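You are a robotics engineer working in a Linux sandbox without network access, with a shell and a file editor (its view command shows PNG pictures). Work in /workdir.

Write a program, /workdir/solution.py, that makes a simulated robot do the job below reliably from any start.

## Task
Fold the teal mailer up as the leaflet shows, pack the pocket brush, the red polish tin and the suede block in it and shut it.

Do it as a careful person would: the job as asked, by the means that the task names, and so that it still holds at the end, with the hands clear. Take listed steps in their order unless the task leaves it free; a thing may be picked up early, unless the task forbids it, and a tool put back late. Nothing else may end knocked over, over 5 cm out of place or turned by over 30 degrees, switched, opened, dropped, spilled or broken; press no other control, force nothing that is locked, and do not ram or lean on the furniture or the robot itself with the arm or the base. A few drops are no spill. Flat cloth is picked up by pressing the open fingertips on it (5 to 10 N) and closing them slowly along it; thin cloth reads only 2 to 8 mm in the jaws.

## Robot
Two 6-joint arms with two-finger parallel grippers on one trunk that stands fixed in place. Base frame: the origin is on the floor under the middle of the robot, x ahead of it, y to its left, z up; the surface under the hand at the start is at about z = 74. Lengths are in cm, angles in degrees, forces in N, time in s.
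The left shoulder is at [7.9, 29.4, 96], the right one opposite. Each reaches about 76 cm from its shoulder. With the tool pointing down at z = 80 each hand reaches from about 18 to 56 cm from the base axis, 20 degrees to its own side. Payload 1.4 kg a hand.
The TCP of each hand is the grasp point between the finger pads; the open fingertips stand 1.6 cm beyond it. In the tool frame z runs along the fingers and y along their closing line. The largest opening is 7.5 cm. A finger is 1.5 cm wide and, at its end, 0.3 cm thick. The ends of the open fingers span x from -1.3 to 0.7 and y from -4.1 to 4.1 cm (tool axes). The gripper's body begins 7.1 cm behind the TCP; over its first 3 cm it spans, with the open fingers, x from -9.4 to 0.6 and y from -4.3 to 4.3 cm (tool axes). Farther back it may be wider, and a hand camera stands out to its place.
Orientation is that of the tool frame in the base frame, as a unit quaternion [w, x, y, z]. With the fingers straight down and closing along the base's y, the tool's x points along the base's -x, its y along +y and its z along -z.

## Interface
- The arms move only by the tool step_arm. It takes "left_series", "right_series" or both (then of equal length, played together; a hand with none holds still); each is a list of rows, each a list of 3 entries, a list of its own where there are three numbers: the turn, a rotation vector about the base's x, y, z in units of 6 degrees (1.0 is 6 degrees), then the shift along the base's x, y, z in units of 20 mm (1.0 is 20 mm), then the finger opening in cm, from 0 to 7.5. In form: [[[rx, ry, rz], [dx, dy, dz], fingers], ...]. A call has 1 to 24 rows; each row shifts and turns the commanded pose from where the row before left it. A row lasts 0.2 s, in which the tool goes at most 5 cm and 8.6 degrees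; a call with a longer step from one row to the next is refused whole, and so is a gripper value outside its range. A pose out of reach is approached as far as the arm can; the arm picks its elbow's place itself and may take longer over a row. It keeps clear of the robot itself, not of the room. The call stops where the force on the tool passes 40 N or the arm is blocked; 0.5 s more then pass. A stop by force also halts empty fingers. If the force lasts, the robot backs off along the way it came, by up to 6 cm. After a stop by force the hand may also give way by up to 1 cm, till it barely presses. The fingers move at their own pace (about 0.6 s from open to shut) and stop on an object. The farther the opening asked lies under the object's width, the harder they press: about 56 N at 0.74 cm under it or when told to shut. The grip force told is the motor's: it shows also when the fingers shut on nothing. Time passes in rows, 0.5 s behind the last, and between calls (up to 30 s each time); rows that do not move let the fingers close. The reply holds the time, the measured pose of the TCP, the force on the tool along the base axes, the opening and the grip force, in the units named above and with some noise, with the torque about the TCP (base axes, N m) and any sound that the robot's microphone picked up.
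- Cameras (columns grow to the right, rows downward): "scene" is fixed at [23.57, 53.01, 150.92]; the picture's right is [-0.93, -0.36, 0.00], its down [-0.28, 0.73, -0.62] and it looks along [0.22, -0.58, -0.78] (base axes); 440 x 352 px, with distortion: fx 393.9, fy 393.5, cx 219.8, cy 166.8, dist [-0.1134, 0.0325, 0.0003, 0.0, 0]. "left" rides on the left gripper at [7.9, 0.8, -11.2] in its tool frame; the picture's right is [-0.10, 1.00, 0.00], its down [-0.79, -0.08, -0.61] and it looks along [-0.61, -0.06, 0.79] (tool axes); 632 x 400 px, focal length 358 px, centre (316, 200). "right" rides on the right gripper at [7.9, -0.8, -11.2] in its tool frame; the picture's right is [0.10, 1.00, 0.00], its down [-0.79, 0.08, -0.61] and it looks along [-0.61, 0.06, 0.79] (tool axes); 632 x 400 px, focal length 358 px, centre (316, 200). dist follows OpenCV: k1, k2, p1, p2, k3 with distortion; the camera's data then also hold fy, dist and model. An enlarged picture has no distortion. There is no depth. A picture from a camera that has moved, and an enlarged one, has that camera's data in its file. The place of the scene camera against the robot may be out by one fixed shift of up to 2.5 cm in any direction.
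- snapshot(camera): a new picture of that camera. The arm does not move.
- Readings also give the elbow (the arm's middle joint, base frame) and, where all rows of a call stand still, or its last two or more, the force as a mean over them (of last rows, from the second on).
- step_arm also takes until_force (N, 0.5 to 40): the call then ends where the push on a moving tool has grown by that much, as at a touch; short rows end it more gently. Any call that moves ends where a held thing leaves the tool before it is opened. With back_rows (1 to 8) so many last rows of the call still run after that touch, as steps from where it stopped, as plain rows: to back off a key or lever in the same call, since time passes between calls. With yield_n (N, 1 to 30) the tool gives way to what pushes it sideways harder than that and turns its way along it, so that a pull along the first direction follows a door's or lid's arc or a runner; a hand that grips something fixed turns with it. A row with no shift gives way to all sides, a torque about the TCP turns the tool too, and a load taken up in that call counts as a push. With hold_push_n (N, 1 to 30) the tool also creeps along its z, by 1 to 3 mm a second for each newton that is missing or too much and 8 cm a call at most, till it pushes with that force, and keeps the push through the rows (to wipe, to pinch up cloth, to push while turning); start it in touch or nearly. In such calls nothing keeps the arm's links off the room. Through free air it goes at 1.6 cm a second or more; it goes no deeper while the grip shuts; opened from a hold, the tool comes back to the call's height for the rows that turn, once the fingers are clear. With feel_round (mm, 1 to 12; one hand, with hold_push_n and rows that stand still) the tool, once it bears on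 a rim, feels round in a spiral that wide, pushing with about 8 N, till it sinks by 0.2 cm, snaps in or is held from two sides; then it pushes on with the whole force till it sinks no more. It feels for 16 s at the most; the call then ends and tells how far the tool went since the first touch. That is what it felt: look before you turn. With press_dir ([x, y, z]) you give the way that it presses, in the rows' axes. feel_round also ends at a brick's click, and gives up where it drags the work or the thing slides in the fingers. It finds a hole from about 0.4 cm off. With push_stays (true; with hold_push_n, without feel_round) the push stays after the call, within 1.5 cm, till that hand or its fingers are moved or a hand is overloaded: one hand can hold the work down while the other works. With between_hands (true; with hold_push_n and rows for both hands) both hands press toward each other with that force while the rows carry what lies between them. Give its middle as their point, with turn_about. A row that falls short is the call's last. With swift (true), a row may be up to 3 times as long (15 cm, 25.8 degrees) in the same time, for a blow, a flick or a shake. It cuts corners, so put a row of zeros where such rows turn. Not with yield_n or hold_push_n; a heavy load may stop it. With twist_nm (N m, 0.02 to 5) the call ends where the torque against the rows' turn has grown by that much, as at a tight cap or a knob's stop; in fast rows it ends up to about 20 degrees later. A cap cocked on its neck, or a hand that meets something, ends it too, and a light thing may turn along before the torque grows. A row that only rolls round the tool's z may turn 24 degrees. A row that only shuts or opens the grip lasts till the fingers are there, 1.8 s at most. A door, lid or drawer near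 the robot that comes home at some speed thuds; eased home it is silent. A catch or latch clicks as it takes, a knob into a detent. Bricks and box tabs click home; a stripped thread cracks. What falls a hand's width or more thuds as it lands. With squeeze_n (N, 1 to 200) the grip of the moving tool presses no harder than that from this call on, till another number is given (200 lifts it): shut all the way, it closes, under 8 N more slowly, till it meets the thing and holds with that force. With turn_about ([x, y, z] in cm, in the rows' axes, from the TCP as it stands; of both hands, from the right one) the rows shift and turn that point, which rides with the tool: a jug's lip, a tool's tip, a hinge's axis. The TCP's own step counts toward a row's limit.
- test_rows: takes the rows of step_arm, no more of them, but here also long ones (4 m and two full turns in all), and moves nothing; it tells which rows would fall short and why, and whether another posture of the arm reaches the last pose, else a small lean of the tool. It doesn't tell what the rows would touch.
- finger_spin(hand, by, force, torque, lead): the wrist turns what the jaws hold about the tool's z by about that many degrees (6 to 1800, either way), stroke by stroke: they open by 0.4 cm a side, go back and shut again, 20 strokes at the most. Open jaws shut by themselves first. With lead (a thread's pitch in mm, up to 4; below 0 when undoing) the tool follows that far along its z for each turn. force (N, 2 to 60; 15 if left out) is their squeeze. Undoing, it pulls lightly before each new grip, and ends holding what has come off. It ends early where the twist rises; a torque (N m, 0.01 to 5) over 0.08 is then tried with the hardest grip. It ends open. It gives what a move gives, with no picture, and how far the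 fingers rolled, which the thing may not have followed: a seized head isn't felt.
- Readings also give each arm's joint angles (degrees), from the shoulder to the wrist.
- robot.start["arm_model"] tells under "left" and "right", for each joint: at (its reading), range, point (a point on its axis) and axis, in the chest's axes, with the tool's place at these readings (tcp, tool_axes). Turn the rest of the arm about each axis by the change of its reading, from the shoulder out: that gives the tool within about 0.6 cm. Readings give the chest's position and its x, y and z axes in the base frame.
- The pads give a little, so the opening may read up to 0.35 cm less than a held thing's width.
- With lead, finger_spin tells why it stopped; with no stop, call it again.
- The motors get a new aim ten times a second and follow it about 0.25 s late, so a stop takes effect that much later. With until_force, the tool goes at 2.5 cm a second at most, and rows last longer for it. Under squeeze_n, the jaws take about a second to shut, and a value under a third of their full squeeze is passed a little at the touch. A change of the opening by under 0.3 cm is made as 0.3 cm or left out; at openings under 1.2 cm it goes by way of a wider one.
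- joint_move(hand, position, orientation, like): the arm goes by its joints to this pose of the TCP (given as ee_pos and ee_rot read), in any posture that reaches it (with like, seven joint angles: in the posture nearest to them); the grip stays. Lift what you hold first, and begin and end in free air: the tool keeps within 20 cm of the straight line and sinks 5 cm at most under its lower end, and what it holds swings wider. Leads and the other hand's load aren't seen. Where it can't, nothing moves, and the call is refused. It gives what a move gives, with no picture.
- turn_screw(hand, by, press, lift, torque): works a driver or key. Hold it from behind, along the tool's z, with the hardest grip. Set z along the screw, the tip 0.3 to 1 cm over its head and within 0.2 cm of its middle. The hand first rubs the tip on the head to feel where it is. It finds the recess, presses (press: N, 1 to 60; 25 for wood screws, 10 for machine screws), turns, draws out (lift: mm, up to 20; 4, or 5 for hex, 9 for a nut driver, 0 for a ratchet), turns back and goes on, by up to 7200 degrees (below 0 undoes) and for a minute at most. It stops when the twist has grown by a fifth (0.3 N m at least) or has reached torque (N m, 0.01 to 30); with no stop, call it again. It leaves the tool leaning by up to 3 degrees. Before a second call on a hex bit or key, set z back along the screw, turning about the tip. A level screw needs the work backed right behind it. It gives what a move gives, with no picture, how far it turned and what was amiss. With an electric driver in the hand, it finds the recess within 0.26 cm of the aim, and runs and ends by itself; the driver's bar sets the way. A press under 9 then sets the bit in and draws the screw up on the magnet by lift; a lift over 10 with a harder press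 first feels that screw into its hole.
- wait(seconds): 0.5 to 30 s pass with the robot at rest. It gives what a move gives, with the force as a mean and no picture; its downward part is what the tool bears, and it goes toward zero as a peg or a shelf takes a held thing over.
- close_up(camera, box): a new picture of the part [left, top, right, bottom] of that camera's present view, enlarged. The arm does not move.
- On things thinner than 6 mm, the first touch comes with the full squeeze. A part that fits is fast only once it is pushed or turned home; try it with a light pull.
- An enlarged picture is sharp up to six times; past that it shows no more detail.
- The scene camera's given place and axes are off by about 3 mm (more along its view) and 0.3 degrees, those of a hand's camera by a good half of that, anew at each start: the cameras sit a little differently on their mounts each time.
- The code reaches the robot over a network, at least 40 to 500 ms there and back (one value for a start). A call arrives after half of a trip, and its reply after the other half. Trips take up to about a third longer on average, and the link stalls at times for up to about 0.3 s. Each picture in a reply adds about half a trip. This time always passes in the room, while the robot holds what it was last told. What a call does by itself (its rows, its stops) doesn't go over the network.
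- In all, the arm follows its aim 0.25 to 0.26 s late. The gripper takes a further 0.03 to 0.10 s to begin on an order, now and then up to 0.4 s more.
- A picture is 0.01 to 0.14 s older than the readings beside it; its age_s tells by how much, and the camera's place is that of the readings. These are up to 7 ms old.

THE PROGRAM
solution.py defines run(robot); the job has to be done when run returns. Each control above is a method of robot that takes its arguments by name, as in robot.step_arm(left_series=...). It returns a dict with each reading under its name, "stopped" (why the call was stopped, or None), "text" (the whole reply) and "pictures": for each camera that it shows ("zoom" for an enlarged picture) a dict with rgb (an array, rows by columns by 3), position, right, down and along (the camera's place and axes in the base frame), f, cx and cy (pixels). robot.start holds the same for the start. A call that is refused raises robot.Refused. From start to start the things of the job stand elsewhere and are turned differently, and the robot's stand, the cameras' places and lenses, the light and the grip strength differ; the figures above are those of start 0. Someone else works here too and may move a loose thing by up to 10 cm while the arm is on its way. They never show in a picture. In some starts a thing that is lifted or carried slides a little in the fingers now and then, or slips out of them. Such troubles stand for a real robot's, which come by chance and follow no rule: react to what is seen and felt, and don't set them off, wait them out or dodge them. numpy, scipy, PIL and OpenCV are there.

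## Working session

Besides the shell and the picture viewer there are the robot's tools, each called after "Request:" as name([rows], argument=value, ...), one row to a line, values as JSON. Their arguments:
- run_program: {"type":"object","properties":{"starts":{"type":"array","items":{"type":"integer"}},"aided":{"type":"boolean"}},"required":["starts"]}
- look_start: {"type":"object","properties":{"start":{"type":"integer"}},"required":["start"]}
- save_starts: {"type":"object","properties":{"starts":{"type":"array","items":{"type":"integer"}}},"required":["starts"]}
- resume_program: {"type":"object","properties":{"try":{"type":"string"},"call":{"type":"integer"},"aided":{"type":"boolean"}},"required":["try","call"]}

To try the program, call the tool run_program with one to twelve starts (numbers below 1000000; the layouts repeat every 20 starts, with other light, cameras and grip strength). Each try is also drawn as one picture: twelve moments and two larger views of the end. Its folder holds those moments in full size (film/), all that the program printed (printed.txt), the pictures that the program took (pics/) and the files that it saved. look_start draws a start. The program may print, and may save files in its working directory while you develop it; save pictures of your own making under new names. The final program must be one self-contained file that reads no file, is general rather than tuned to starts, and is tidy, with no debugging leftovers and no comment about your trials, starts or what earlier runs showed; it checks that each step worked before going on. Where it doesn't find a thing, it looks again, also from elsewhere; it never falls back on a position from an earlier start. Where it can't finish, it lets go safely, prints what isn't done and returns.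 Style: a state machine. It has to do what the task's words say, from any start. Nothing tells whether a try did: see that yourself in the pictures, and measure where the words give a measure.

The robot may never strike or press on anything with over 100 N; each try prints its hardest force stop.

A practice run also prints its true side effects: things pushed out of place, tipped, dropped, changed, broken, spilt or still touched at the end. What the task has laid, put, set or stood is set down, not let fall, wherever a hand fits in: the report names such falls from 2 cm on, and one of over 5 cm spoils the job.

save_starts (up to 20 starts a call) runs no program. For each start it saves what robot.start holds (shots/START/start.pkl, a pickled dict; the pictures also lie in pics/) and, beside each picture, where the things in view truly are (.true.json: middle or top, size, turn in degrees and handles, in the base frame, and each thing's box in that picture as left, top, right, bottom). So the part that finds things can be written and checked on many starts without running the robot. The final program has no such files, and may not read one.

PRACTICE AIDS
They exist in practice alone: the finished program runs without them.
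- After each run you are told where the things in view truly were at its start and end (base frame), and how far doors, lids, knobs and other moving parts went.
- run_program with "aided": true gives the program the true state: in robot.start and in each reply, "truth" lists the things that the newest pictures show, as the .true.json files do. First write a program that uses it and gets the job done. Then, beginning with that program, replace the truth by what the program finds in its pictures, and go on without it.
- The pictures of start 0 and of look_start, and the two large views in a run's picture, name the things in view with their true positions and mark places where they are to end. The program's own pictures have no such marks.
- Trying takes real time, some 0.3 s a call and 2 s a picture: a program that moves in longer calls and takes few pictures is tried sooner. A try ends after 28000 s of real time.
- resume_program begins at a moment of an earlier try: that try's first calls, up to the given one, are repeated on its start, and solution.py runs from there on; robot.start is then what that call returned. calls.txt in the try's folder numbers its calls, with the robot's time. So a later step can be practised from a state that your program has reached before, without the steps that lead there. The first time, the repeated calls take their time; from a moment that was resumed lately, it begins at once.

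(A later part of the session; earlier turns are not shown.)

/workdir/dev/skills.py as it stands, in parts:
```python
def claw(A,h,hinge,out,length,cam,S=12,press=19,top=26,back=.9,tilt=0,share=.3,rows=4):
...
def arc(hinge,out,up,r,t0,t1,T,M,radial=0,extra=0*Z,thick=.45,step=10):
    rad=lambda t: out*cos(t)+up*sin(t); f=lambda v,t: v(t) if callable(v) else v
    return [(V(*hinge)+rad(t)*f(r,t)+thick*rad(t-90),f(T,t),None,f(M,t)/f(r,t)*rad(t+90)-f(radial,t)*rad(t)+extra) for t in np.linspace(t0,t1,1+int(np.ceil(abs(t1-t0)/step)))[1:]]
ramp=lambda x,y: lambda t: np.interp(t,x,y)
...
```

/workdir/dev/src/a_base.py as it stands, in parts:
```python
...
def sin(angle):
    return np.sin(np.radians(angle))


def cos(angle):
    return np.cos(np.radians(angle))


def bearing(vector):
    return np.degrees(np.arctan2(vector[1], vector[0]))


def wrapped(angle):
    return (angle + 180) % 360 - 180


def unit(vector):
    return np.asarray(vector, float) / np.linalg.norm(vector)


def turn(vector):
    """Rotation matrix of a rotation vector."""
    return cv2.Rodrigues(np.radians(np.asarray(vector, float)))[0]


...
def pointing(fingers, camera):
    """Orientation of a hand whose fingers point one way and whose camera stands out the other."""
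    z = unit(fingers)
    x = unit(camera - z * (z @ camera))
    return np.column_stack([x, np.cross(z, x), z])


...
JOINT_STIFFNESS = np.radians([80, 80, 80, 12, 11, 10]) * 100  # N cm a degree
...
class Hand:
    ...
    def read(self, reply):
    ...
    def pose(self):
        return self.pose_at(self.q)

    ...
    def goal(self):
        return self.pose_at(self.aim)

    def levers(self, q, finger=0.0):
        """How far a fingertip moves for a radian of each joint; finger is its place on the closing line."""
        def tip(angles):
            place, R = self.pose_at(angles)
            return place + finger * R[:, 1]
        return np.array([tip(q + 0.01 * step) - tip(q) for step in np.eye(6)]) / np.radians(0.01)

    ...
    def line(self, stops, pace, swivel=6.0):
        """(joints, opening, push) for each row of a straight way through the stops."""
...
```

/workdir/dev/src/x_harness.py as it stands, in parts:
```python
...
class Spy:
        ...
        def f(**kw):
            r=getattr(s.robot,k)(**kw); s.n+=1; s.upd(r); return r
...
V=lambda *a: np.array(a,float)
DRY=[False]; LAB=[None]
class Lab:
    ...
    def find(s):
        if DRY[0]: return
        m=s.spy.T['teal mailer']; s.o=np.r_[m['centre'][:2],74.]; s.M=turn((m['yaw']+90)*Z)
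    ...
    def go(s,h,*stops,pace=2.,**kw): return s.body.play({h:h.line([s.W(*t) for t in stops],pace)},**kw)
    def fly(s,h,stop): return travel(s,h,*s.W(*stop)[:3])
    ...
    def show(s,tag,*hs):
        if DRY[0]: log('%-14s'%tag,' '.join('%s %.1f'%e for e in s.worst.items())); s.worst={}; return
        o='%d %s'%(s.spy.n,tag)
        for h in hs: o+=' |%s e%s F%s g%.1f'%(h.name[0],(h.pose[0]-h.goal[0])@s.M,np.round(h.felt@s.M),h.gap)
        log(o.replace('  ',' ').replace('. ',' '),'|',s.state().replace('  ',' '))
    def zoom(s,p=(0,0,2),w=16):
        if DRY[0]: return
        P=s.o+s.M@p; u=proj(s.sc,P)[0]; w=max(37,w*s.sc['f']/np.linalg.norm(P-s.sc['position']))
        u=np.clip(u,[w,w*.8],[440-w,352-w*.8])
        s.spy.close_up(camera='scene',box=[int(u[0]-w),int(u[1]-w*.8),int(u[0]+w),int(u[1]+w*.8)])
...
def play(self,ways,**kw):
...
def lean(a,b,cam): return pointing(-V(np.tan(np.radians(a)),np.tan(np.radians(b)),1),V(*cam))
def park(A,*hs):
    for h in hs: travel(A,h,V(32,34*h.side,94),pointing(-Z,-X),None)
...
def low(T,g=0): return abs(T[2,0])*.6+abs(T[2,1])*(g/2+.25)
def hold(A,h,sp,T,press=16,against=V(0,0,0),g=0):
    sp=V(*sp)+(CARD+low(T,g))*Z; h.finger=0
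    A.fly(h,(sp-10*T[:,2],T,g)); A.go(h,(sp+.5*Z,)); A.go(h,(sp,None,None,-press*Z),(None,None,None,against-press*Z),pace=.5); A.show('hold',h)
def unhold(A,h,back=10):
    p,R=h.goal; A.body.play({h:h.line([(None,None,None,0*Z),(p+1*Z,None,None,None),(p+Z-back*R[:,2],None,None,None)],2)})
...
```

```bash
cd /workdir; cat dev/src/c_room.py dev/src/x_harness.py dev/skills.py dev/x10.py; cat dev/b.sh dev/v.sh dev/dry.py
```

```text
# ---------------------------------------------------------------- room between things

STAND_FRONT, STAND_TOP = 17.0, 88.0
# Balls (x, y, z, radius) in the tool frame that fill the gripper with its camera, and one finger.
GRIPPER_BALLS = np.array([(x, y, -8.5, 2.2) for x in (-7.5, -4.4, -1.3) for y in (-2.5, 0, 2.5)] + [
    (-4.4, 0, -12, 3.1), (-4.4, 0, -15.5, 3.3), (9.0, 0, -12.2, 2.4), (5, 0, -12.6, 1.6), (1, 0, -13, 1.6)])
FINGER_BALLS = np.array([(0, 0.2, 1.0, 0.5), (-0.3, 0.3, -0.2, 0.7), (-1.8, 0.3, -0.6, 0.6), (-0.5, 0.5, -1.8, 0.9),
                         (-3.0, 0.5, -2.0, 0.8), (-0.6, 0.7, -3.5, 1.1), (-4.3, 0.7, -3.5, 1.0),
                         (-0.8, 1.0, -5.3, 1.4), (-4.0, 1.0, -5.3, 1.4), (-7.3, 1.0, -5.9, 1.2)])


def hand_balls(place, R, opening):
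    fingers = FINGER_BALLS + [0, opening / 2, 0, 0]
    balls = np.vstack([GRIPPER_BALLS, fingers, fingers * [1, -1, 1, 1]])
    return np.column_stack([place + (balls[:, :3] - FINGERTIP) @ R.T, balls[:, 3]])


def arm_balls(hand, q, opening):
    q_true = q + hand.errors[:6]
    elbow, forearm, wrist, *_ = arm_chain(hand.side, q_true)
    R = turn(-hand.side * q_true[0] * Z) @ turn((q_true[1] + q_true[2] - 90) * Y)
    motor = R @ turn(q_true[3] * Y) @ Z
    links = [(*(wrist + out * motor), 3.7) for out in (0, 3.5, 6.5)]
    links += [(*((wrist + forearm) / 2 + 2 * motor), 4.0), (*elbow, 5.0)]
    links += [(*(forearm - back * R @ X), 4.0) for back in (0, 5, 10, 15, 20)]
    return np.vstack([hand_balls(*hand.pose_at(q), opening), links])


def room_between(balls, others):
    """Least distance between two sets of balls; the others may be bare points."""
    if not len(others):
        return np.inf
    distances = cdist(balls[:, :3], others[:, :3]) - balls[:, 3:]
    return (distances - others[:, 3] if others.shape[1] > 3 else distances).min()


def room_to_stand(balls):
    beyond = np.maximum(balls[:, [0, 2]] - [STAND_FRONT, STAND_TOP], 0)
    return (np.linalg.norm(beyond, axis=1) - balls[:, 3]).min()


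def room_to_table(balls):
    """Of the gripper's body and camera."""
    body = balls[:len(GRIPPER_BALLS)]
    return (body[:, 2] - body[:, 3]).min() - TABLE


def joint_room(q):
    """How far, in degrees, the arm is from a joint's end or from being stretched out."""
    return min((q - JOINT_LOW).min(), (JOINT_HIGH - q).min(), q[2] - 24)

import time, pickle, itertools
np.set_printoptions(precision=1,suppress=True,linewidth=170)
LOG=open('log.txt','w')
def log(*a): print(*a,file=LOG); LOG.flush()
def short(n): return ''.join(w[0] for w in n[12:].split()).upper()
CAL={0:{1:[0.44,0.11,0.39,-0.84,2.27,2.14,-0.24,-0.14,0.09,0.24,-0.41,-0.11,0.24,-0.05,-0.11,0.1,0.04,-0.01],-1:[0.01,0.16,1.02,1.3,-0.03,-0.48,0.96,-0.12,-0.09,-0.22,-0.69,0.,-0.5,-0.04,0.31,-0.07,-0.18,-0.11]},
9:{1:[1.14,0.38,-0.19,-3.57,3.73,-2.97,-1.53,-0.22,0.27,0.23,-0.63,-0.29,0.02,-0.06,0.25,0.09,-0.05,0.04],-1:[-0.03,0.14,0.2,3.68,0.87,3.11,1.42,-0.06,-0.3,0.07,-0.4,-0.01,-0.23,-0.11,0.32,-0.04,-0.22,-0.05]},
14:{1:[-0.02,-0.35,0.53,-1.19,0.27,1.32,-0.39,0.01,0.01,0.16,-0.1,0.01,0.13,0.01,-0.03,0.16,-0.11,-0.01],-1:[0.11,-0.3,0.56,2.39,0.18,0.77,1.15,-0.05,-0.15,-0.26,-0.04,0.03,-0.16,-0.1,0.21,0.09,-0.13,0.03]}}
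class Spy:
    def __init__(s,robot):
        s.robot=robot; s.start=robot.start; s.Refused=robot.Refused; s.T={}; s.n=0; s.upd(robot.start)
    def upd(s,r):
        for t in r.get('truth',[]): s.T[t['name']]=t
        s.now={t['name'] for t in r.get('truth',[])}; s.r=r
        odd=[k for k in r if not k.startswith(('left_','right_','chest','time','truth','text','pictures','stopped','left joints','right joints','arm_model'))]
        odd=[k for k in odd if 'so far' not in k]
        if odd and 'pictures' in r and not r['pictures']: log('NOTE',s.n,{k:r[k] for k in odd})
        if r.get('stopped'): log('STOP',s.n,r['stopped'])
    def __getattr__(s,k):
        def f(**kw):
            r=getattr(s.robot,k)(**kw); s.n+=1; s.upd(r); return r
        return f
def proj(c,P):
    d=np.atleast_2d(P)-c['position']; z=d@c['along']; x=d@c['right']/z; y=d@c['down']/z
    if c.get('dist') is not None:
        r=x*x+y*y; k=1+c['dist'][0]*r+c['dist'][1]*r*r; x,y=x*k,y*k
    return np.c_[c['cx']+c['f']*x,c['cy']+c.get('fy',c['f'])*y]
V=lambda *a: np.array(a,float)
DRY=[False]; LAB=[None]
class Lab:
    def __init__(s,robot,start=9):
        LAB[0]=s; s.folds={}; s.touch=(); s.worst={}; s.spy=Spy(robot); s.body=Body(s.spy); s.L,s.R=s.body.hands[1],s.body.hands[-1]; s.H=s.body.hands
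        for k,h in s.H.items(): e=np.array(CAL[start][k]); h.errors=np.r_[e[:12],e[15:]]; h.camera_shift=e[12:15]
        if DRY[0]: s.o=V(41,-4.5,74); s.M=turn(-22*Z); return
        s.sc=s.spy.snapshot(camera='scene')['pictures']['scene']; s.find()
    def find(s):
        if DRY[0]: return
        m=s.spy.T['teal mailer']; s.o=np.r_[m['centre'][:2],74.]; s.M=turn((m['yaw']+90)*Z)
    def W(s,p,R=None,g=None,F=None): return (None if p is None else s.o+s.M@np.array(p,float),None if R is None else s.M@R,g,None if F is None else s.M@np.array(F,float))
    def go(s,h,*stops,pace=2.,**kw): return s.body.play({h:h.line([s.W(*t) for t in stops],pace)},**kw)
    def fly(s,h,stop): return travel(s,h,*s.W(*stop)[:3])
    def at(s,h): p,R=h.pose; return s.M.T@(p-s.o),s.M.T@R
    def tip(s,h): p,R=s.at(h); return p+h.finger*R[:,1]
    def state(s):
        T=s.spy.T; m=T.get('teal mailer'); o=''
        if m: o='M %s y%.0f t%s '%(s.M.T@(m['centre']-s.o),wrapped(m['yaw']+90-bearing(s.M[:,0])),m['tilt'])
        return o+' '.join('%s=%.0f'%(short(n),t['now']) for n,t in sorted(T.items()) if 'now' in t and n in s.spy.now and abs(t['now'])>1.5)
    def show(s,tag,*hs):
        if DRY[0]: log('%-14s'%tag,' '.join('%s %.1f'%e for e in s.worst.items())); s.worst={}; return
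        o='%d %s'%(s.spy.n,tag)
        for h in hs: o+=' |%s e%s F%s g%.1f'%(h.name[0],(h.pose[0]-h.goal[0])@s.M,np.round(h.felt@s.M),h.gap)
        log(o.replace('  ',' ').replace('. ',' '),'|',s.state().replace('  ',' '))
    def zoom(s,p=(0,0,2),w=16):
        if DRY[0]: return
        P=s.o+s.M@p; u=proj(s.sc,P)[0]; w=max(37,w*s.sc['f']/np.linalg.norm(P-s.sc['position']))
        u=np.clip(u,[w,w*.8],[440-w,352-w*.8])
        s.spy.close_up(camera='scene',box=[int(u[0]-w),int(u[1]-w*.8),int(u[0]+w),int(u[1]+w*.8)])
    def snap(s,c): return None if DRY[0] else s.spy.snapshot(camera=c)['pictures'][c]
    def card(s,folds=None,skip=()):
        P=folded(CARD_PANEL,CARD_PLACE,s.folds if folds is None else folds); keep=(P[:,2]>.6)&~np.isin(CARD_PANEL,[list(PANELS).index(n) for n in skip])
        return s.o+P[keep]@s.M.T
_play=Body.play
def play(self,ways,**kw):
    if not DRY[0]:
        r=_play(self,ways,**kw)
        if r and 'meet' in r: raise Setback(r)
        return r
    A=LAB[0]; n=max(map(len,ways.values())); card=A.card(skip=A.touch)
    for i in range(n):
        S={h:arm_balls(h,*(ways[h][min(i,len(ways[h])-1)][:2] if h in ways else (h.aim,h.opening))) for h in self.hands.values()}
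        c={'hands':room_between(*S.values())}
        for h in ways:
            q,g,F=ways[h][min(i,len(ways[h])-1)]; h.row(q,g,F); h.q=q; h.gap=g
            c.update(stand=room_to_stand(S[h]),table=room_to_table(S[h]),card=room_between(S[h],card),joint=joint_room(q),lead=-np.linalg.norm(h.order(q,F)[0]-h.order(q,0*Z)[0]))
        for k,v in c.items(): A.worst[k]=min(v,A.worst.get(k,99))
Body.play=play
def lean(a,b,cam): return pointing(-V(np.tan(np.radians(a)),np.tan(np.radians(b)),1),V(*cam))
def park(A,*hs):
    for h in hs: travel(A,h,V(32,34*h.side,94),pointing(-Z,-X),None)
def travel(A,h,place,R,g):
    o=A.H[-h.side]; other=arm_balls(o,o.aim,o.opening); card=A.card(); p0,R0=h.goal; best=None
    shifts=[None]+[u*Z+w*h.side*Y for u,w in ((6,0),(0,9),(7,9),(14,0),(14,12))]
    for a,b in sorted(itertools.product(range(len(shifts)),repeat=2),key=sum):
        try: way=h.swing([(p+shifts[i],T,g,None) for p,T,i in ((p0,R0,a),(place,R,b)) if i]+[(place,R,g,None)])
        except Setback:
            if a==b==0: raise
            continue
        c=[]
        for q,op,_ in way:
            B=arm_balls(h,q,op); c.append(min(room_between(B,other)-1,room_between(B,card),room_to_stand(B),(B[:,2]-B[:,3]).min()-TABLE))
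        cost=(np.maximum(0,2.5-np.array(c))**2).sum()+.02*len(way)
        if best is None or cost<best[0]: best=cost,way
        if min(c)>=min(2.5,c[-1]): break
    return A.body.play({h:best[1]})
def search(A,h,spots,keys,states,press=16,against=V(0,0,0),g=0,top=4):
    w=A.H[-h.side]; qs=[w.joints_for(*A.W(p,T)[:2]) for p,T,g_ in keys]
    assert all(q is not None for q in qs),qs
    work=np.vstack([arm_balls(w,q,k[2]) for q,k in zip(qs,keys)]); card=A.o+raised_card(states)@A.M.T; out=[]
    for sp in spots:
      for a,b in itertools.product(range(-45,46,15),repeat=2):
        for ro in range(0,360,30):
            T=lean(a,b,(cos(ro),sin(ro),0)); q=h.joints_for(*A.W(sp,T)[:2])
            if g and abs(T[2,1])>.03: continue
            if q is None or joint_room(q)<12 or h.joints_for(*A.W(sp-9*T[:,2],T)[:2]) is None: continue
            lead=np.linalg.norm(arm_chain(h.side,q+h.levers(q)@(against-press*Z)/JOINT_STIFFNESS)[3]-arm_chain(h.side,q)[3])
            if lead>11: continue
            B=arm_balls(h,q,g)
            c=(room_between(B,work)-1.5,room_to_stand(B),room_to_table(B),room_between(B,card)+1)
            out.append((min(min(c),4)+.01*sum(np.minimum(c,6))-.01*np.hypot(a,b),sp,a,b,ro,np.array(c),round(lead,1)))
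    for b in sorted(out,key=lambda e:-e[0])[:top]: log('   ',h.name,b[1:])
def low(T,g=0): return abs(T[2,0])*.6+abs(T[2,1])*(g/2+.25)
def hold(A,h,sp,T,press=16,against=V(0,0,0),g=0):
    sp=V(*sp)+(CARD+low(T,g))*Z; h.finger=0
    A.fly(h,(sp-10*T[:,2],T,g)); A.go(h,(sp+.5*Z,)); A.go(h,(sp,None,None,-press*Z),(None,None,None,against-press*Z),pace=.5); A.show('hold',h)
def unhold(A,h,back=10):
    p,R=h.goal; A.body.play({h:h.line([(None,None,None,0*Z),(p+1*Z,None,None,None),(p+Z-back*R[:,2],None,None,None)],2)})
def drag(A,h,goal,head,press=10):
    T=pointing(V(0,0,-1),V(0,h.side,0)); sp=V(0,10.7*h.side,0); h.finger=0
    A.fly(h,(sp+10*Z,T,7.5)); A.go(h,(sp+.4*Z,)); A.go(h,(sp,None,None,[0,0,-press]),pace=.3)
    p,R=h.goal; tw=wrapped(head-bearing(A.M[:,0])); tw+=np.clip(tw,-3.5,3.5); d=np.r_[goal,74]+turn(head*Z)@sp-(A.o+A.M@sp)
    F=-press*Z+.4*press*unit(d)
    A.body.play({h:h.line([(None,None,None,F),(p+d,turn(tw*Z)@R,None,F),(None,None,None,-press*Z)],.8,4)})
    if DRY[0]: A.o=np.r_[goal,74.]; A.M=turn(head*Z)
    unhold(A,h); A.find(); A.show('dragged to %s %.0f'%(A.o[:2],bearing(A.M[:,0])))
def safely(f):
    def run(robot):
        try: f(robot)
        except Exception:
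            import traceback; log(traceback.format_exc()[-700:])
    return run
def claw(A,h,hinge,out,length,cam,S=12,press=19,top=26,back=.9,tilt=0,share=.3,rows=4):
    hinge=V(*hinge); g=min(7.5,length+back+.7); a=hinge-out*back+(CARD+.6*abs(sin(tilt)))*Z; ax=np.cross(out,Z)
    T=turn(tilt*np.cross(Z,cam))@pointing(-Z,cam); sg=np.sign(T[:,1]@(-out))
    def P(th,g,dz=0): Q=turn(th*ax); return a+Q@out*g/2+dz*Z,Q@T
    h.finger=sg*g/2*share
    A.fly(h,(P(-1.3,g)[0]-8*T[:,2],T,g)); A.go(h,P(-1.3,g,.4),(*P(-1.3,g),g,-press*Z),pace=1.5)
    d=length+back
    w=h.line([A.W(*P(-1.3,d),d-.8,-press*Z)],.1); w+=[w[-1]]*3
    A.body.play({h:w},squeeze_n=S); g1=h.gap
    h.finger=sg*d/2
    A.go(h,*[(*P(th,d-.1),d-1,-press*Z) for th in np.linspace(-1.3,top,rows+1)[1:]],pace=1,squeeze_n=S); A.show('claw d%.2f %.2f %.2f'%(d,g1,h.gap))
    A.go(h,(*P(top,7.5),7.5,-3*Z),(*P(top*.8,7.5,1.5),7.5,0*Z),(P(0,7.5,1.5)[0]-7*T[:,2],T,7.5,0*Z),pace=1.5,squeeze_n=200); A.show('let go'); h.finger=0
def arc(hinge,out,up,r,t0,t1,T,M,radial=0,extra=0*Z,thick=.45,step=10):
    rad=lambda t: out*cos(t)+up*sin(t); f=lambda v,t: v(t) if callable(v) else v
    return [(V(*hinge)+rad(t)*f(r,t)+thick*rad(t-90),f(T,t),None,f(M,t)/f(r,t)*rad(t+90)-f(radial,t)*rad(t)+extra) for t in np.linspace(t0,t1,1+int(np.ceil(abs(t1-t0)/step)))[1:]]
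ramp=lambda x,y: lambda t: np.interp(t,x,y)
def carry(hinge,out,L,c,t0,t1,T,M,radial=0,step=10):
    dl=lambda t: max(0,90-t-np.degrees(np.arctan2(-T(t)[:,2]@out,-T(t)[2,2])))
    return [p for t in np.linspace(t0,t1,1+int(np.ceil(abs(t1-t0)/step)))[1:] for p in arc(hinge,out,Z,L-c*cos(dl(t)),t-1,t,T,M,radial,thick=.4+c*sin(dl(t)))]
TW=lean(-10,48,-X)
def lid_path(t0,t1,M):
    b=ramp([50,110],[10.2,6]); drop=ramp([50,110],[1.8,0]); o=[]
    for t in np.linspace(t0,t1,1+int(np.ceil(abs(t1-t0)/8)))[1:]:
        n=V(-sin(t),0,cos(t)); m=M(t) if callable(M) else M
        o.append((V(4.85+11.5*cos(t)+1.0*(t<90)+1.0*sin(t)*(t>=90),b(t),11.5*sin(t)-drop(t)-.4*min(0,cos(t))),TW,0,m/11.5*n-np.interp(t,[30,70],[.7,0])*Y*(m>0)))
    return o
def lid_up(A):
    L,R=A.L,A.R
    claw(A,R,(-4.85,-4,0),-X,5.16,-Y,tilt=25,top=28)
    hold(A,R,(-8.5,-4,0),lean(0,-25,-Y),press=4); A.show('pedal')
    z=low(TW)+.1
    A.fly(L,(V(17.4,16,5),TW,0)); A.go(L,((17.4,13,z),),((17.4,10.2,z),),pace=1); A.show('under',L)
    unhold(A,R,4); hold(A,R,(0,-4,0),lean(0,-30,-Y),press=18,g=4)
    for t0,t1 in ((10,40),(40,70),(70,105)):
        A.go(L,*lid_path(t0,t1,13),pace=1.5); A.show(t1,L)
    A.go(L,*lid_path(105,42,0),((14,19,9),)); unhold(A,R); A.show('free'); A.folds={'back':52}
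def back_over(A,top=150):
    L,R=A.L,A.R; A.fly(L,(V(14.5,17,8),TW,0)); A.touch=('lid','back','left wing','tuck'); A.go(L,*lid_path(35,40,0))
    for t0,t1 in ((40,105),(105,125),(125,top)):
        A.go(L,*lid_path(t0,t1,ramp([50,100],[0,12])),pace=1.5); A.show(t1,L)
    A.go(L,*lid_path(top,60,0),((11,17,12),),pace=2); A.show('free'); A.touch=(); A.folds['back']=80
TF=lambda t: lean(np.interp(t,[30,90],[-30,-10]),25,Y)
def front_up(A,top=95):
    L,R=A.L,A.R
    hold(A,R,(0,-4,0),lean(0,-30,-Y),press=18,g=4,against=-1*X)
    z=low(TF(0))+.05
    A.fly(L,(V(-13,8,6),TF(0),0)); A.go(L,((-11,6,z+.8),),((-11,6,z),),((-9.9,6,z),None,None,2*X),pace=.8); A.show('at edge',L)
    for t0,t1 in ((12,40),(40,70),(70,top)):
        A.go(L,*carry((-4.85,6,0),-X,5.16,.9,t0,t1,TF,11,radial=ramp([25,60],[3,.5])),pace=.8); A.show(t1,L)
    A.go(L,*carry((-4.85,6,0),-X,5.16,.9,top,35,TF,0,step=20),((-11,7,3.5),),pace=2); unhold(A,R); A.show('free'); A.folds['front']=50
def front_over(A,top=150):
    L,R=A.L,A.R
    hold(A,R,(0,-14.5,0),lean(0,-20,-Y),press=16,g=7.5,against=-1*X)
    A.touch=('front',); A.find()
    for t0,t1 in ((30,100),(100,130),(130,top)):
        A.go(L,*carry((-4.85,4,0),-X,5.16,1.5,t0,t1,TF,ramp([50,95],[0,11])),pace=.8); A.show(t1,L)
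    A.go(L,*carry((-4.85,4,0),-X,5.16,1.5,top,60,TF,0,step=20),((-10,7,6),),pace=1.5); A.show('free'); A.touch=(); A.folds['front']=80
def run(robot):
    A=Lab(robot); L,R=A.L,A.R
    park(A,R); drag(A,L,[37,0],0)
    lid_up(A); A.find(); drag(A,R,[41,0],0); park(A,R); front_up(A); A.find(); front_over(A); back_over(A,145); unhold(A,R); park(A,L,R); A.show('parked'); A.zoom()
#!/bin/bash
cd /workdir; (cat dev/src/[a-w]_*.py dev/src/x_harness.py dev/skills.py dev/$1.py; echo "run=safely(run)") > solution.py; python3 -c "import ast;ast.parse(open('solution.py').read())"
#!/bin/bash
# v.sh cols scale : log + montage of last run
cd /workdir; R=$(ls -d runs/* | tail -1); cut -c1-${W:-230} $R/log.txt; P=$(ls $R/pics/*.png | grep -v /000_); [ -n "$P" ] && python3 dev/mont.py view/a.png ${1:-3} ${2:-1} $P; true
import pickle,sys,os
os.chdir('/tmp'); g={}
exec(compile(open('/workdir/solution.py').read(),'solution.py','exec'),g); g['DRY'][0]=True; g['LOG']=sys.stdout
class R: start=pickle.load(open('/workdir/shots/9/start.pkl','rb')); Refused=Exception
g['run'](R)
```

View /workdir/start0/pics/000_scene.png

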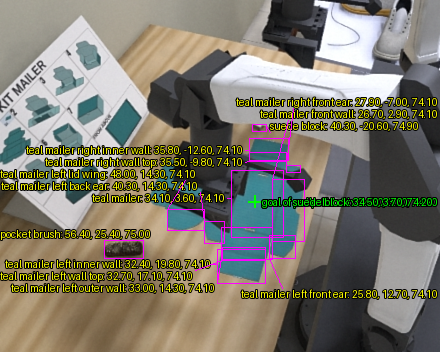

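```bash
cd /workdir; cat runs/039_start9/log.txt | cut -c1-220; ls runs/039_start9 runs/039_start9/film; ls view | head -50; cat dev/cal4.py | head -80; cat dev/cal1.py; cat dev/tips.py
```

```text
7 dragged to [37.6 0 ] 0 | M [0. 0. 0.1] y0 t0 
11 claw d6.06 5.85 5.00 | M [-0.1 0.  0.1] y0 t0 FW=7
12 let go | M [-0.1 0.  0.1] y0 t0 FW=7
15 hold |r e[-0.3 -0.3 -0.1] F[ 1  3 -11.] g0.0 | M [-0.4 0.1 0.4] y2 t4 FW=4
15 pedal | M [-0.4 0.1 0.4] y2 t4 FW=4
17 under |l e[0.4 0.6 0.4] F[ 0 -2 -2.] g0.0 | M [-0.2 -0.2 0.5] y0 t4 FW=4
21 hold |r e[-0.6 -0.6 -0.4] F[ 0  1 -21.] g4.0 | M [-0.4 -0.5 0.1] y-1 t0 BW=3 FW=6 LLW=4
22 40 |l e[ 0.3 0.2 -0.2] F[-1 -2 -0.] g0.0 | M [-0.4 -0.5 0.1] y-1 t0 FW=6 LLW=8
23 70 |l e[-0.5 -0.2 -0.1] F[ 1 -1 -1.] g0.0 | M [-0.4 -0.5 0.1] y-1 t0 FW=6 LLW=8
24 105 |l e[-0.6 -0.1 -0.2] F[ 0 -1 -1.] g0.0 | M [-0.4 -0.5 0.1] y-1 t0 FW=6
26 free | M [-0.4 -0.5 0.1] y-1 t0 FW=6 LLW=8
31 dragged to [41.1 0 ] 0 | M [0. 0. 0.1] y0 t0 FW=6 LLW=8
35 hold |r e[-0.7 -0.4 -0.5] F[ -1  0 -18.] g4.0 | M [0. 0. 0.1] y0 t0 FW=6 LLW=8
37 at edge |l e[-0.2 0.2 -0.1] F[ 8 -3 -10.] g0.0 | M [0.1 0. 0.1] y0 t0 FW=4
38 40 |l e[-0.6 0.3 -0.3] F[ 4 -0 1.] g0.0 | M [0.3 0. 0.1] y-2 t0 FW=22
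39 70 |l e[-1.9 0.3 -0.7] F[ 6 -1 -2.] g0.0 | M [0.3 0. 0.1] y-2 t0 FW=37
40 95 |l e[-2.5 0.6 -0.8] F[ 6 -0 -1.] g0.0 | M [0.7 0. 0.1] y-4 t0 FW=47
42 free | M [0.7 0. 0.1] y-4 t0 FW=18
45 hold |r e[-0.7 -0.2 -0.4] F[ -1  0 -17.] g7.5 | M [0. 0. 0.1] y0 t0 FW=18
46 100 |l e[ 1.9 -0.2 0.7] F[ 0 -0 -0.] g0.0 | M [0. 0. 0.1] y0 t0 FW=15
47 130 |l e[ 1  0.4 -0.1] F[-1 0 1.] g0.0 | M [0. 0. 0.1] y0 t0 FW=15
48 150 |l e[ 0.3 0.4 -0.6] F[-0 0 1.] g0.0 | M [0. 0. 0.1] y0 t0 FW=15
49 free | M [0. 0. 0.1] y0 t0 FW=15
'lid','back','left wing','tuck'); A.go(L,*lid_path(35,40,0))
                 ~~~~~^^^^^^^^^^^^^^^^^^^^^^^
  File "solution.py", line 436, in fly
    def fly(s,h,stop): return travel(s,h,*s.W(*stop)[:3])
                              ~~~~~~^^^^^^^^^^^^^^^^^^^^^
  File "solution.py", line 479, in travel
    try: way=h.swing([(p+shifts[i],T,g,None) for p,T,i in ((p0,R0,a),(place,R,b)) if i]+[(place,R,g,None)])
             ~~~~~~~^^^^^^^^^^^^^^^^^^^^^^^^^^^^^^^^^^^^^^^^^^^^^^^^^^^^^^^^^^^^^^^^^^^^^^^^^^^^^^^^^^^^^^^
  File "solution.py", line 214, in swing
    raise Setback(f'the {self.name} hand does not reach {np.round(place)}')
<run_path>.Setback: the left hand does not reach [57. 16. 82.]

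runs/039_start9:
calls.txt
film
film.png
log.txt
pics
printed.txt
solution.py

runs/039_start9/film:
00_0s.png
01_7s.png
02_14s.png
03_27s.png
04_42s.png
05_54s.png
06_61s.png
07_72s.png
08_85s.png
09_98s.png
10_105s.png
11_119s.png
a.png
blank.png
scenes.png
import sys,pickle
src=open('dev/cal2.py').read().split("if __name__")[0]; exec(src)
src=open('dev/cal3.py').read().rsplit("if __name__",1)[0].split('\n',2)[2]; exec(src)
TIPS={(0,'left'):[225.12,162.5,412.64,146.75],(9,'left'):[221.31,160.5,415.34,144.5],(14,'left'):[223.77,160.5,413.66,145.25],(0,'right'):[218.02,135.5,416.96,152.5],(9,'right'):[221.25,141.,417.07,157.75],(14,'right'):[221.71,142.75,416.34,160.25]}
S={(s,h):data(s,h) for s in D for h in SIDE}
names=S[0,'left'][0]; w=1/np.array([.1,.1,.1,.2,.2,.2])
for (s,h),t in TIPS.items():
    _,q,_,c,_=[e for e in D[s] if e[0]==h][0]; p,R=fk(h,q); C=R.T@np.c_[c['right'],c['down'],c['along']]; cp=R.T@(c['position']-p)
    def f(x):
        d=(np.array([[.55,-3.93,1.6],[.55,3.93,1.6]])-cp-x)@C
        return (d[:,:2]/d[:,2:]*c['f']+[316,200]).ravel()-t
    r=least_squares(f,np.zeros(3)); TIPS[s,h]=r.x; print(s,h,r.x,r.fun)
own=['off%d'%j for j in range(6)]+'btx bty btz brx bry brz mtx mty mtz mrx mry mrz'.split()
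sig=np.array([1,1,1,3,3,3,1,.3,.3,.5,.5,.5,.03,.03,.03,.15,.15,.15])
def fit(shared,own=own,sig=sig,show=False):
    so=[names.index(n) for n in own]; ss=[names.index(n) for n in shared]; n=len(so); N=n*6+len(ss); A=[];b=[]
    for i,(k,(_,X,Y)) in enumerate(S.items()):
        M=np.zeros((len(X)*6,N)); Xw=(X*w[:,None]).reshape(len(M),-1); M[:,i*n:i*n+n]=Xw[:,so]; M[:,6*n:]=Xw[:,ss]; A.append(M); b.append((Y*w).ravel())
    for i,k in enumerate(S):
        M=np.zeros((n,N)); M[:,i*n:i*n+n]=np.diag(1/sig); m=np.zeros(n); m[12:15]=TIPS[k]; A.append(M); b.append(m/sig)
    M=np.zeros((len(ss),N)); M[:,6*n:]=np.eye(len(ss))*.1; A.append(M); b.append(np.zeros(len(ss)))
    x=np.linalg.lstsq(np.vstack(A),np.concatenate(b),rcond=None)[0]; e=np.vstack(A)@x-np.concatenate(b)
    if show:
        for i,k in enumerate(S): print(k,x[i*n:i*n+n],((A[i]@x-b[i]).reshape(-1,6)/w).std(0))
        print(shared,x[6*n:])
    return e@e
sh=[]; print(fit(sh,show=True))
for it in range(4):
    sc=sorted((fit(sh+[n]),n) for n in names if n not in sh); print([(n,round(v)) for v,n in sc[:4]]); sh.append(sc[0][1])
print(fit(['flex1','flex2','flex3','flex4'],show=True))
o=list(own); sg=sig
for it in range(4):
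    sc=sorted((fit(['flex3','flex4'],o+[n],np.r_[sg,.5]),n) for n in names if n not in o); print([(n,round(v)) for v,n in sc[:4]]); o.append(sc[0][1]); sg=np.r_[sg,.5]
print(fit(['flex3','flex4'],o,sg,True))
import sys,pickle
exec(open('dev/k.py').read()); exec(open('dev/model.py').read())
from scipy.ndimage import map_coordinates
np.set_printoptions(precision=2,suppress=True,linewidth=150)
def fitcam(c,o,yaw,dbg=None):
    """true camera pose from flat blank at (o,yaw)"""
    rgb=cv2.GaussianBlur(c['rgb'].astype(np.float32),(0,0),.7); r,g,b=rgb.transpose(2,0,1)
    teal=(g-r)/(g+r+12); lin=g-r; wood=(r-b)/(r+b+12)
    M=rz(yaw); P=(EDGE_PLACE+[0,0,CARD])@M.T+[*o,TABLE]; O=EDGE_OUT@M.T
    # outline only
    polys=[np.array(v[3],np.float32) for v in PANELS.values()]
    keep=np.array([all(cv2.pointPolygonTest(pl,tuple((p+.3*n)[:2].astype(float)),False)<0 for pl in polys) for p,n in zip(EDGE_PLACE,EDGE_OUT)])
    P,O=P[keep],O[keep]; Tn=np.cross([0,0,1],O)
    C0=np.c_[c['right'],c['down'],c['along']]; p0=c['position']; piv=p0+C0@[0,-1.5,15]
    def cam(x): R=turn(x[3:]); return piv+R@(p0-piv)+x[:3],R@C0
    def pr(x,P):
        p,C=cam(x); d=(P-p)@C; return d[:,:2]/np.maximum(d[:,2:],1e-3)*c['f']+[c['cx']-.5,c['cy']-.5]
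    x=np.zeros(6); H,W=teal.shape
    for L,sc in ((40,12),(30,6),(20,3),(10,1.5),(5,.7),(4,.5),(3,.4)):
        u=pr(x,P); t=pr(x,P+.05*Tn)-u; n=np.c_[t[:,1],-t[:,0]]; n/=np.linalg.norm(n,axis=1,keepdims=True)+1e-9
        n*=np.sign(((pr(x,P+.05*O)-u)*n).sum(1))[:,None]
        S=np.arange(-L-4,L+4.1,.5); X=u[:,None]+S[None,:,None]*n[:,None]
        sm=lambda im: map_coordinates(im,[X[...,1],X[...,0]],order=1,cval=np.nan)
        T,Li,Wd=sm(teal),sm(lin),sm(wood)
        gr=Li[:,7:-9]-Li[:,9:-7]; ok=(T[:,2:-14]>.13)&(Wd[:,16:]>.12)&(T[:,14:-2]<.08)
        sc_=np.where(ok,gr,-1)/(1+(S[8:-8]/L)**2); k=np.nan_to_num(sc_,nan=-1).argmax(1); i=np.arange(len(k)); good=(sc_[i,k]>1)&(k>0)&(k<gr.shape[1]-1)
        k=np.clip(k,1,gr.shape[1]-2); a,b_,d=gr[i,k-1],gr[i,k],gr[i,k+1]
        off=S[8:-8][k]+.5*np.clip(.5*(a-d)/(a-2*b_+d-1e-9),-1,1); good&=np.isfinite(off)
        Pg,ng,tg=P[good],n[good],(u+off[:,None]*n)[good]
        if good.sum()<20: return None
        for it in range(6):
            f=lambda x:((pr(x,Pg)-tg)*ng).sum(1)
            e=f(x); J=np.array([(f(x+1e-3*v)-e)/1e-3 for v in np.eye(6)]).T
            w=1/(1+(e/sc)**2)/sc**2/4; Pm=np.diag(1/np.array([1,1,1,4,4,4.])**2)
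            Hs=J.T@(J*w[:,None])+Pm
            x=x-np.linalg.solve(Hs,J.T@(w*e)+Pm@x)
    if dbg is not None:
        im=c['rgb'].copy()
        for q in pr(x,P): cv2.circle(im,tuple(np.int32(np.clip(q,-999,999)+.5)),1,(255,0,0),-1)
        for q in tg: cv2.circle(im,tuple(np.int32(q+.5)),1,(255,255,0),-1)
        dbg.append(im)
    return x,cam(x),Hs,(np.abs(e)<1).sum(),np.median(np.abs(e))
if __name__=='__main__':
  out={}
  for s in (0,9,14):
    T,D=pickle.load(open(f'runs/012_start{s}/cal.pkl','rb'))
    m=T['teal mailer']; d=np.array(T['teal mailer left inner wall']['handles'][0])-T['teal mailer right inner wall']['handles'][0]; yaw=np.degrees(np.arctan2(-d[0],d[1]))
    dbg=[]; out[s]=[]
    for h,c,r,p in D:
        if p is None: continue
        f=fitcam(p,m['centre'][:2],yaw,dbg)
        if f is None: print('none'); continue
        q=ik(h,r[h+'_ee_pos'],quat(r[h+'_ee_rot']))
        if s==0 and len(out[s])%3==0: print(s,h[0],q.round(0),f[0],f[3],round(f[4],2),np.sqrt(np.diag(np.linalg.inv(f[2]))))
        out[s].append((h,q,ik(h,*c),{k:v for k,v in p.items() if k!='rgb'},f))
    if s==0: cv2.imwrite('view/a.png',cv2.resize(np.vstack([np.hstack(dbg[i:i+3]) for i in (0,30)]),None,fx=.8,fy=.8)[...,::-1])
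  pickle.dump(out,open('dev/calfit.pkl','wb'))
import sys,pickle
exec(open('dev/cal2.py').read().split("if __name__")[0])
np.set_printoptions(precision=2,suppress=True,linewidth=170)
def tip(green,u,v):
    x0,y0=int(u)-22,int(v)-22
    p=cv2.resize(green[y0:y0+48,x0:x0+44],None,fx=4,fy=4,interpolation=cv2.INTER_CUBIC)
    lo,hi=np.percentile(p[-40:],15),np.median(p[:40])
    if hi<1.5*lo+10: return [np.nan]*2
    n,lab=cv2.connectedComponents((p<(lo+hi)/2).astype(np.uint8)); k=np.bincount(lab[-1],minlength=2)[1:].argmax()+1
    ys,xs=np.nonzero(lab==k); top=np.sort(ys)[12]
    if top<4: return [np.nan]*2
    return x0+(xs[ys<top+24].mean()+.5)/4,y0+top/4
G={'left':[(226,162),(413,147)],'right':[(219,147),(406,162)]}
for h in SIDE:
  A=[]
  for s in range(20):
    c=pickle.load(open(f'shots/{s}/start.pkl','rb'))['pictures'][h]
    A.append(np.ravel([tip(c['rgb'][...,1].astype(np.float32),*g) for g in G[h]]))
  A=np.array(A); print(h,np.nanmedian(A,0),np.nanstd(A,0),np.isnan(A).sum(0))
  for s in (0,9,14):
    T,E=pickle.load(open(f'runs/012_start{s}/cal.pkl','rb'))
    m=np.percentile(np.array([p['rgb'][...,1] for hh,c,r,p in E if p and hh==h][:6]),80,axis=0).astype(np.float32)
    print(s,np.ravel([tip(m,*g) for g in G[h]]),A[s])
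  sd=SIDE[h]; al=np.array([-.610,-.060*sd,.790]); r=np.array([-.098*sd,.995,0]); d=np.cross(al,r)
  for y in (-3.85,3.85):
    v=np.array([.6,y,1.6])-[7.9,.78*sd,-11.24]; print(316+358.4*(v@r)/(v@al),200+358.4*(v@d)/(v@al))
```

```bash
cd /workdir
cat > dev/sk2.py <<'E'
def compliance(h):
    J=h.levers(h.q,h.finger); return J.T@(np.radians(J)/JOINT_STIFFNESS[:,None])
def spat(out,ln,cam): return pointing(-out*sin(ln)-Z*cos(ln),cam)
def sweep(A,h,hinge,out,up,angles,r,T,M,thick=.25,radial=0,step=8,tag='',adapt=.7,lim=(.4,2.2)):
    """tip on an arc; the moment is adapted to the lag after each leg"""
    k=1.; f=lambda v,t: v(t) if callable(v) else v
    for t0,t1 in zip(angles,angles[1:]):
        A.go(h,*arc(hinge,out,up,r,t0,t1,T,lambda t:k*f(M,t),radial,thick=thick,step=step),pace=1.5)
        n=A.M@(out*cos(t1+90)+up*sin(t1+90)); lag=(h.goal[0]-h.pose[0])@n
        A.show('%s%d k%.2f lag%.1f'%(tag,t1,k,lag),h)
        if f(M,t1): k=np.clip(k+adapt*lag/(n@compliance(h)@n)*f(r,t1)/f(M,t1),*lim)
def turn_to(A,h,sp,cam,goal,head,g=7.5,press=10):
    T=pointing(-Z,V(*cam)); sp=V(*sp); h.finger=0
    A.fly(h,(sp+10*Z,T,g)); A.go(h,(sp+.4*Z,)); A.go(h,(sp,None,None,[0,0,-press]),pace=.3)
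    p,R=h.goal; tw=wrapped(head-bearing(A.M[:,0])); tw+=np.clip(tw,-3.5,3.5); S=[]; n=int(abs(tw)//15)+1; last=p
    for s in np.arange(1,n+1)/n:
        Q=turn(tw*s*Z); q=A.o+(np.r_[goal,74]-A.o)*s+Q@(p-A.o); S.append((q,Q@R,None,-press*Z+.4*press*unit(q-last+1e-6))); last=q
    A.body.play({h:h.line([(None,None,None,S[0][3])]+S+[(None,None,None,-press*Z)],1.2,5)})
    if DRY[0]: A.o=np.r_[goal,74.]; A.M=turn(head*Z)
    unhold(A,h); A.find(); A.show('turned to %s %.0f'%(A.o[:2],bearing(A.M[:,0])))
def under(A,h,hinge,out,L,T,deep=.9):
    hinge=V(*hinge); p=hinge+out*(L+1.3)
    A.fly(h,(p+2*Z-5*T[:,2],T,0)); A.go(h,(p+1.2*Z,),(p-.05*Z,),pace=1); A.go(h,(hinge+out*(L-deep)-.05*Z,),pace=.6); A.show('under',h)
def back_wall(A,top=145):
    L,R=A.L,A.R; T=spat(X,55,Y)
    hold(A,R,(-3.8,0,0),spat(-X,58,Y),press=10)
    under(A,L,(19.43,0,0),X,4.67,T); A.touch=('lid','back','tuck','left wing','right wing')
    r=ramp([0,10,30,70],[18.3,18.1,16.5,10]); H=(4.85,0,.1)
    sweep(A,L,H,X,Z,[0,15,30,50,75,100,125,top],r,T,ramp([0,15,40],[4,22,15]))
    A.go(L,*arc(H,X,Z,10,top,62,T,0,step=20),pace=3); unhold(A,R); A.show('free'); A.touch=(); A.folds['back']=80
def front_wall(A,top=160):
    L,R=A.L,A.R; T=spat(-X,55,Y); H=(-4.85,-2.5,.1)
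    hold(A,L,(1.5,-1,0),lean(-3,25,Y),press=15)
    under(A,R,H,-X,5.16,T); A.touch=('front',)
    sweep(A,R,H,-X,Z,[3,25,50,80,110,135,top],ramp([0,50],[4.2,4.]),T,15)
    A.go(R,*arc(H,-X,Z,4.3,top,70,T,0,step=20),((-10,-2.5,6),),pace=2); unhold(A,L); A.show('free'); A.touch=(); A.folds['front']=85
def walls(A):
    L,R=A.L,A.R
    park(A,R); turn_to(A,L,(2,0,0),(-cos(-40),sin(-40)*-1,0),[35,-4],90); park(A,L)
    claw(A,R,(-4.85,-2.5,0),-X,5.16,Y,tilt=0,top=25); park(A,R); A.find()
    claw(A,L,(19.43,0,0),X,4.67,Y,tilt=0,top=25); A.find()
    back_wall(A); A.find(); front_wall(A); park(A,L); A.find(); A.zoom()
    turn_to(A,R,(0,-15.5,0),(0,1,0),[38,0],0)
E
cat > dev/x11.py <<'E'
def run(robot):
    A=Lab(robot); walls(A); park(A,A.L,A.R); A.zoom()
E
sed -i 's#dev/skills.py dev/#dev/skills.py dev/sk2.py dev/#' dev/b.sh; dev/b.sh x11; python3 dev/dry.py
```

```text
   A.fly(h,(sp+10*Z,T,g)); A.go(h,(sp+.4*Z,)); A.go(h,(sp,None,None,[0,0,-press]),pace=.3)
    ~~~~~^^^^^^^^^^^^^^^^^
  File "solution.py", line 436, in fly
    def fly(s,h,stop): return travel(s,h,*s.W(*stop)[:3])
                              ~~~~~~^^^^^^^^^^^^^^^^^^^^^
  File "solution.py", line 479, in travel
    try: way=h.swing([(p+shifts[i],T,g,None) for p,T,i in ((p0,R0,a),(place,R,b)) if i]+[(place,R,g,None)])
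             ~~~~~~~^^^^^^^^^^^^^^^^^^^^^^^^^^^^^^^^^^^^^^^^^^^^^^^^^^^^^^^^^^^^^^^^^^^^^^^^^^^^^^^^^^^^^^^
  File "solution.py", line 214, in swing
    raise Setback(f'the {self.name} hand does not reach {np.round(place)}')
Setback: the left hand does not reach [43. -5. 84.]
```

```bash
cd /workdir; sed -i 's/(-cos(-40),sin(-40)\*-1,0)/(0,1,0)/' dev/sk2.py; dev/b.sh x11; python3 dev/dry.py 2>&1 | cut -c1-150
```

```text
   A.fly(h,(sp+10*Z,T,g)); A.go(h,(sp+.4*Z,)); A.go(h,(sp,None,None,[0,0,-press]),pace=.3)
    ~~~~~^^^^^^^^^^^^^^^^^
  File "solution.py", line 436, in fly
    def fly(s,h,stop): return travel(s,h,*s.W(*stop)[:3])
                              ~~~~~~^^^^^^^^^^^^^^^^^^^^^
  File "solution.py", line 479, in travel
    try: way=h.swing([(p+shifts[i],T,g,None) for p,T,i in ((p0,R0,a),(place,R,b)) if i]+[(place,R,g,None)])
             ~~~~~~~^^^^^^^^^^^^^^^^^^^^^^^^^^^^^^^^^^^^^^^^^^^^^^^^^^^^^^^^^^^^^^^^^^^^^^^^^^^^^^^^^^^^^^^
  File "solution.py", line 214, in swing
    raise Setback(f'the {self.name} hand does not reach {np.round(place)}')
Setback: the left hand does not reach [43. -5. 84.]
```

```bash
cd /workdir; sed -i 's/park(A,R); turn_to(A,L,(2,0,0),(0,1,0),\[35,-4\],90); park(A,L)/park(A,L); turn_to(A,R,(2,0,0),(-1,0,0),[35,-4],90)/' dev/sk2.py; dev/b.sh x11; python3 dev/dry.py 2>&1 | cut -c1-150
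```

```text
turned to [35. -4.] 90 hands 15.5 stand 11.5 table 7.9 card 99.0 joint 14.0 lead -4.5
claw d6.06 5.26 5.06 hands 17.9 stand 9.1 table 7.3 card 99.0 joint 27.3 lead -4.7
let go         hands 26.0 stand 9.1 table 7.4 card 99.0 joint 27.4 lead -4.0
claw d5.57 4.77 4.57 hands 33.1 stand 6.6 table 7.2 card 99.0 joint 17.1 lead -4.1
let go         hands 33.3 stand 6.6 table 7.3 card 99.0 joint 30.9 lead -3.5
hold           hands 22.9 stand 6.6 table 1.4 card 99.0 joint 25.2 lead -3.6
under          hands 26.8 stand 6.6 table 1.5 card 99.0 joint 29.7 lead -0.0
15 k1.00 lag0.0 hands 25.9 stand 6.6 table 2.6 card 99.0 joint 29.4 lead -0.5
30 k1.00 lag0.0 hands 24.1 stand 6.6 table 7.0 card 99.0 joint 29.1 lead -0.5
50 k1.00 lag0.0 hands 19.6 stand 7.0 table 10.2 card 99.0 joint 29.0 lead -0.5
75 k1.00 lag0.0 hands 14.4 stand 7.2 table 11.1 card 99.0 joint 30.2 lead -0.5
100 k1.00 lag0.0 hands 11.3 stand 7.4 table 11.5 card 99.0 joint 33.3 lead -0.5
125 k1.00 lag0.0 hands 7.4 stand 6.9 table 10.0 card 99.0 joint 36.1 lead -0.3
145 k1.00 lag0.0 hands 3.9 stand 6.6 table 7.6 card 99.0 joint 38.9 lead -0.5
free           hands 7.0 stand 6.6 table 1.4 card 99.0 joint 29.2 lead -2.7
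hold           hands 9.0 stand 0.2 table 6.7 card 1.0 joint 12.8 lead -6.3
under          hands 9.7 stand 7.9 table 1.6 card 14.1 joint 31.1 lead -0.0
25 k1.00 lag0.0 hands 8.9 stand 9.1 table 1.9 card 13.7 joint 32.3 lead -1.5
50 k1.00 lag0.0 hands 7.5 stand 9.1 table 3.5 card 12.7 joint 32.4 lead -1.6
80 k1.00 lag0.0 hands 5.5 stand 9.1 table 4.9 card 11.1 joint 32.7 lead -1.5
110 k1.00 lag0.0 hands 3.6 stand 9.1 table 5.5 card 9.1 joint 33.3 lead -1.0
135 k1.00 lag0.0 hands 2.3 stand 9.1 table 4.7 card 7.4 joint 34.1 lead -0.6
160 k1.00 lag0.0 hands 1.8 stand 9.1 table 3.2 card 6.2 joint 34.8 lead -1.2
free           hands 1.9 stand 0.5 table 3.9 card 1.0 joint 32.2 lead -5.0
  A.fly(h,(sp+10*Z,T,g)); A.go(h,(sp+.4*Z,)); A.go(h,(sp,None,None,[0,0,-press]),pace=.3)
    ~~~~~^^^^^^^^^^^^^^^^^
  File "solution.py", line 436, in fly
    def fly(s,h,stop): return travel(s,h,*s.W(*stop)[:3])
                              ~~~~~~^^^^^^^^^^^^^^^^^^^^^
  File "solution.py", line 479, in travel
    try: way=h.swing([(p+shifts[i],T,g,None) for p,T,i in ((p0,R0,a),(place,R,b)) if i]+[(place,R,g,None)])
             ~~~~~~~^^^^^^^^^^^^^^^^^^^^^^^^^^^^^^^^^^^^^^^^^^^^^^^^^^^^^^^^^^^^^^^^^^^^^^^^^^^^^^^^^^^^^^^
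  File "solution.py", line 214, in swing
    raise Setback(f'the {self.name} hand does not reach {np.round(place)}')
Setback: the right hand does not reach [50. -4. 84.]
```

```bash
cd /workdir; python3 - <<'E'
s=open('dev/sk2.py').read()
s=s.replace("def turn_to(A,h,sp,cam,goal,head,g=7.5,press=10):\n    T=pointing(-Z,V(*cam)); sp=V(*sp); h.finger=0\n    A.fly(h,(sp+10*Z,T,g))","def turn_to(A,h,sp,T,goal,head,g=7.5,press=10):\n    sp=V(*sp)+low(T)*Z; h.finger=0\n    A.fly(h,(sp-10*T[:,2],T,g))")
s=s.replace("(2,0,0),(-1,0,0),","(2,0,0),lean(0,0,-X),").replace("(0,-15.5,0),(0,1,0),[38,0],0","(0,0,0),lean(-26,0,-X),[38,0],0")
open('dev/sk2.py','w').write(s)
E
dev/b.sh x11; python3 dev/dry.py 2>&1 | cut -c1-150 | tail -2
```

```text
free           hands 1.9 stand 0.5 table 3.9 card 1.0 joint 32.2 lead -5.0
turned to [38.  0.] 0 hands 12.0 stand 2.0 table 6.3 card -2.2 joint 10.3 lead -4.4
```

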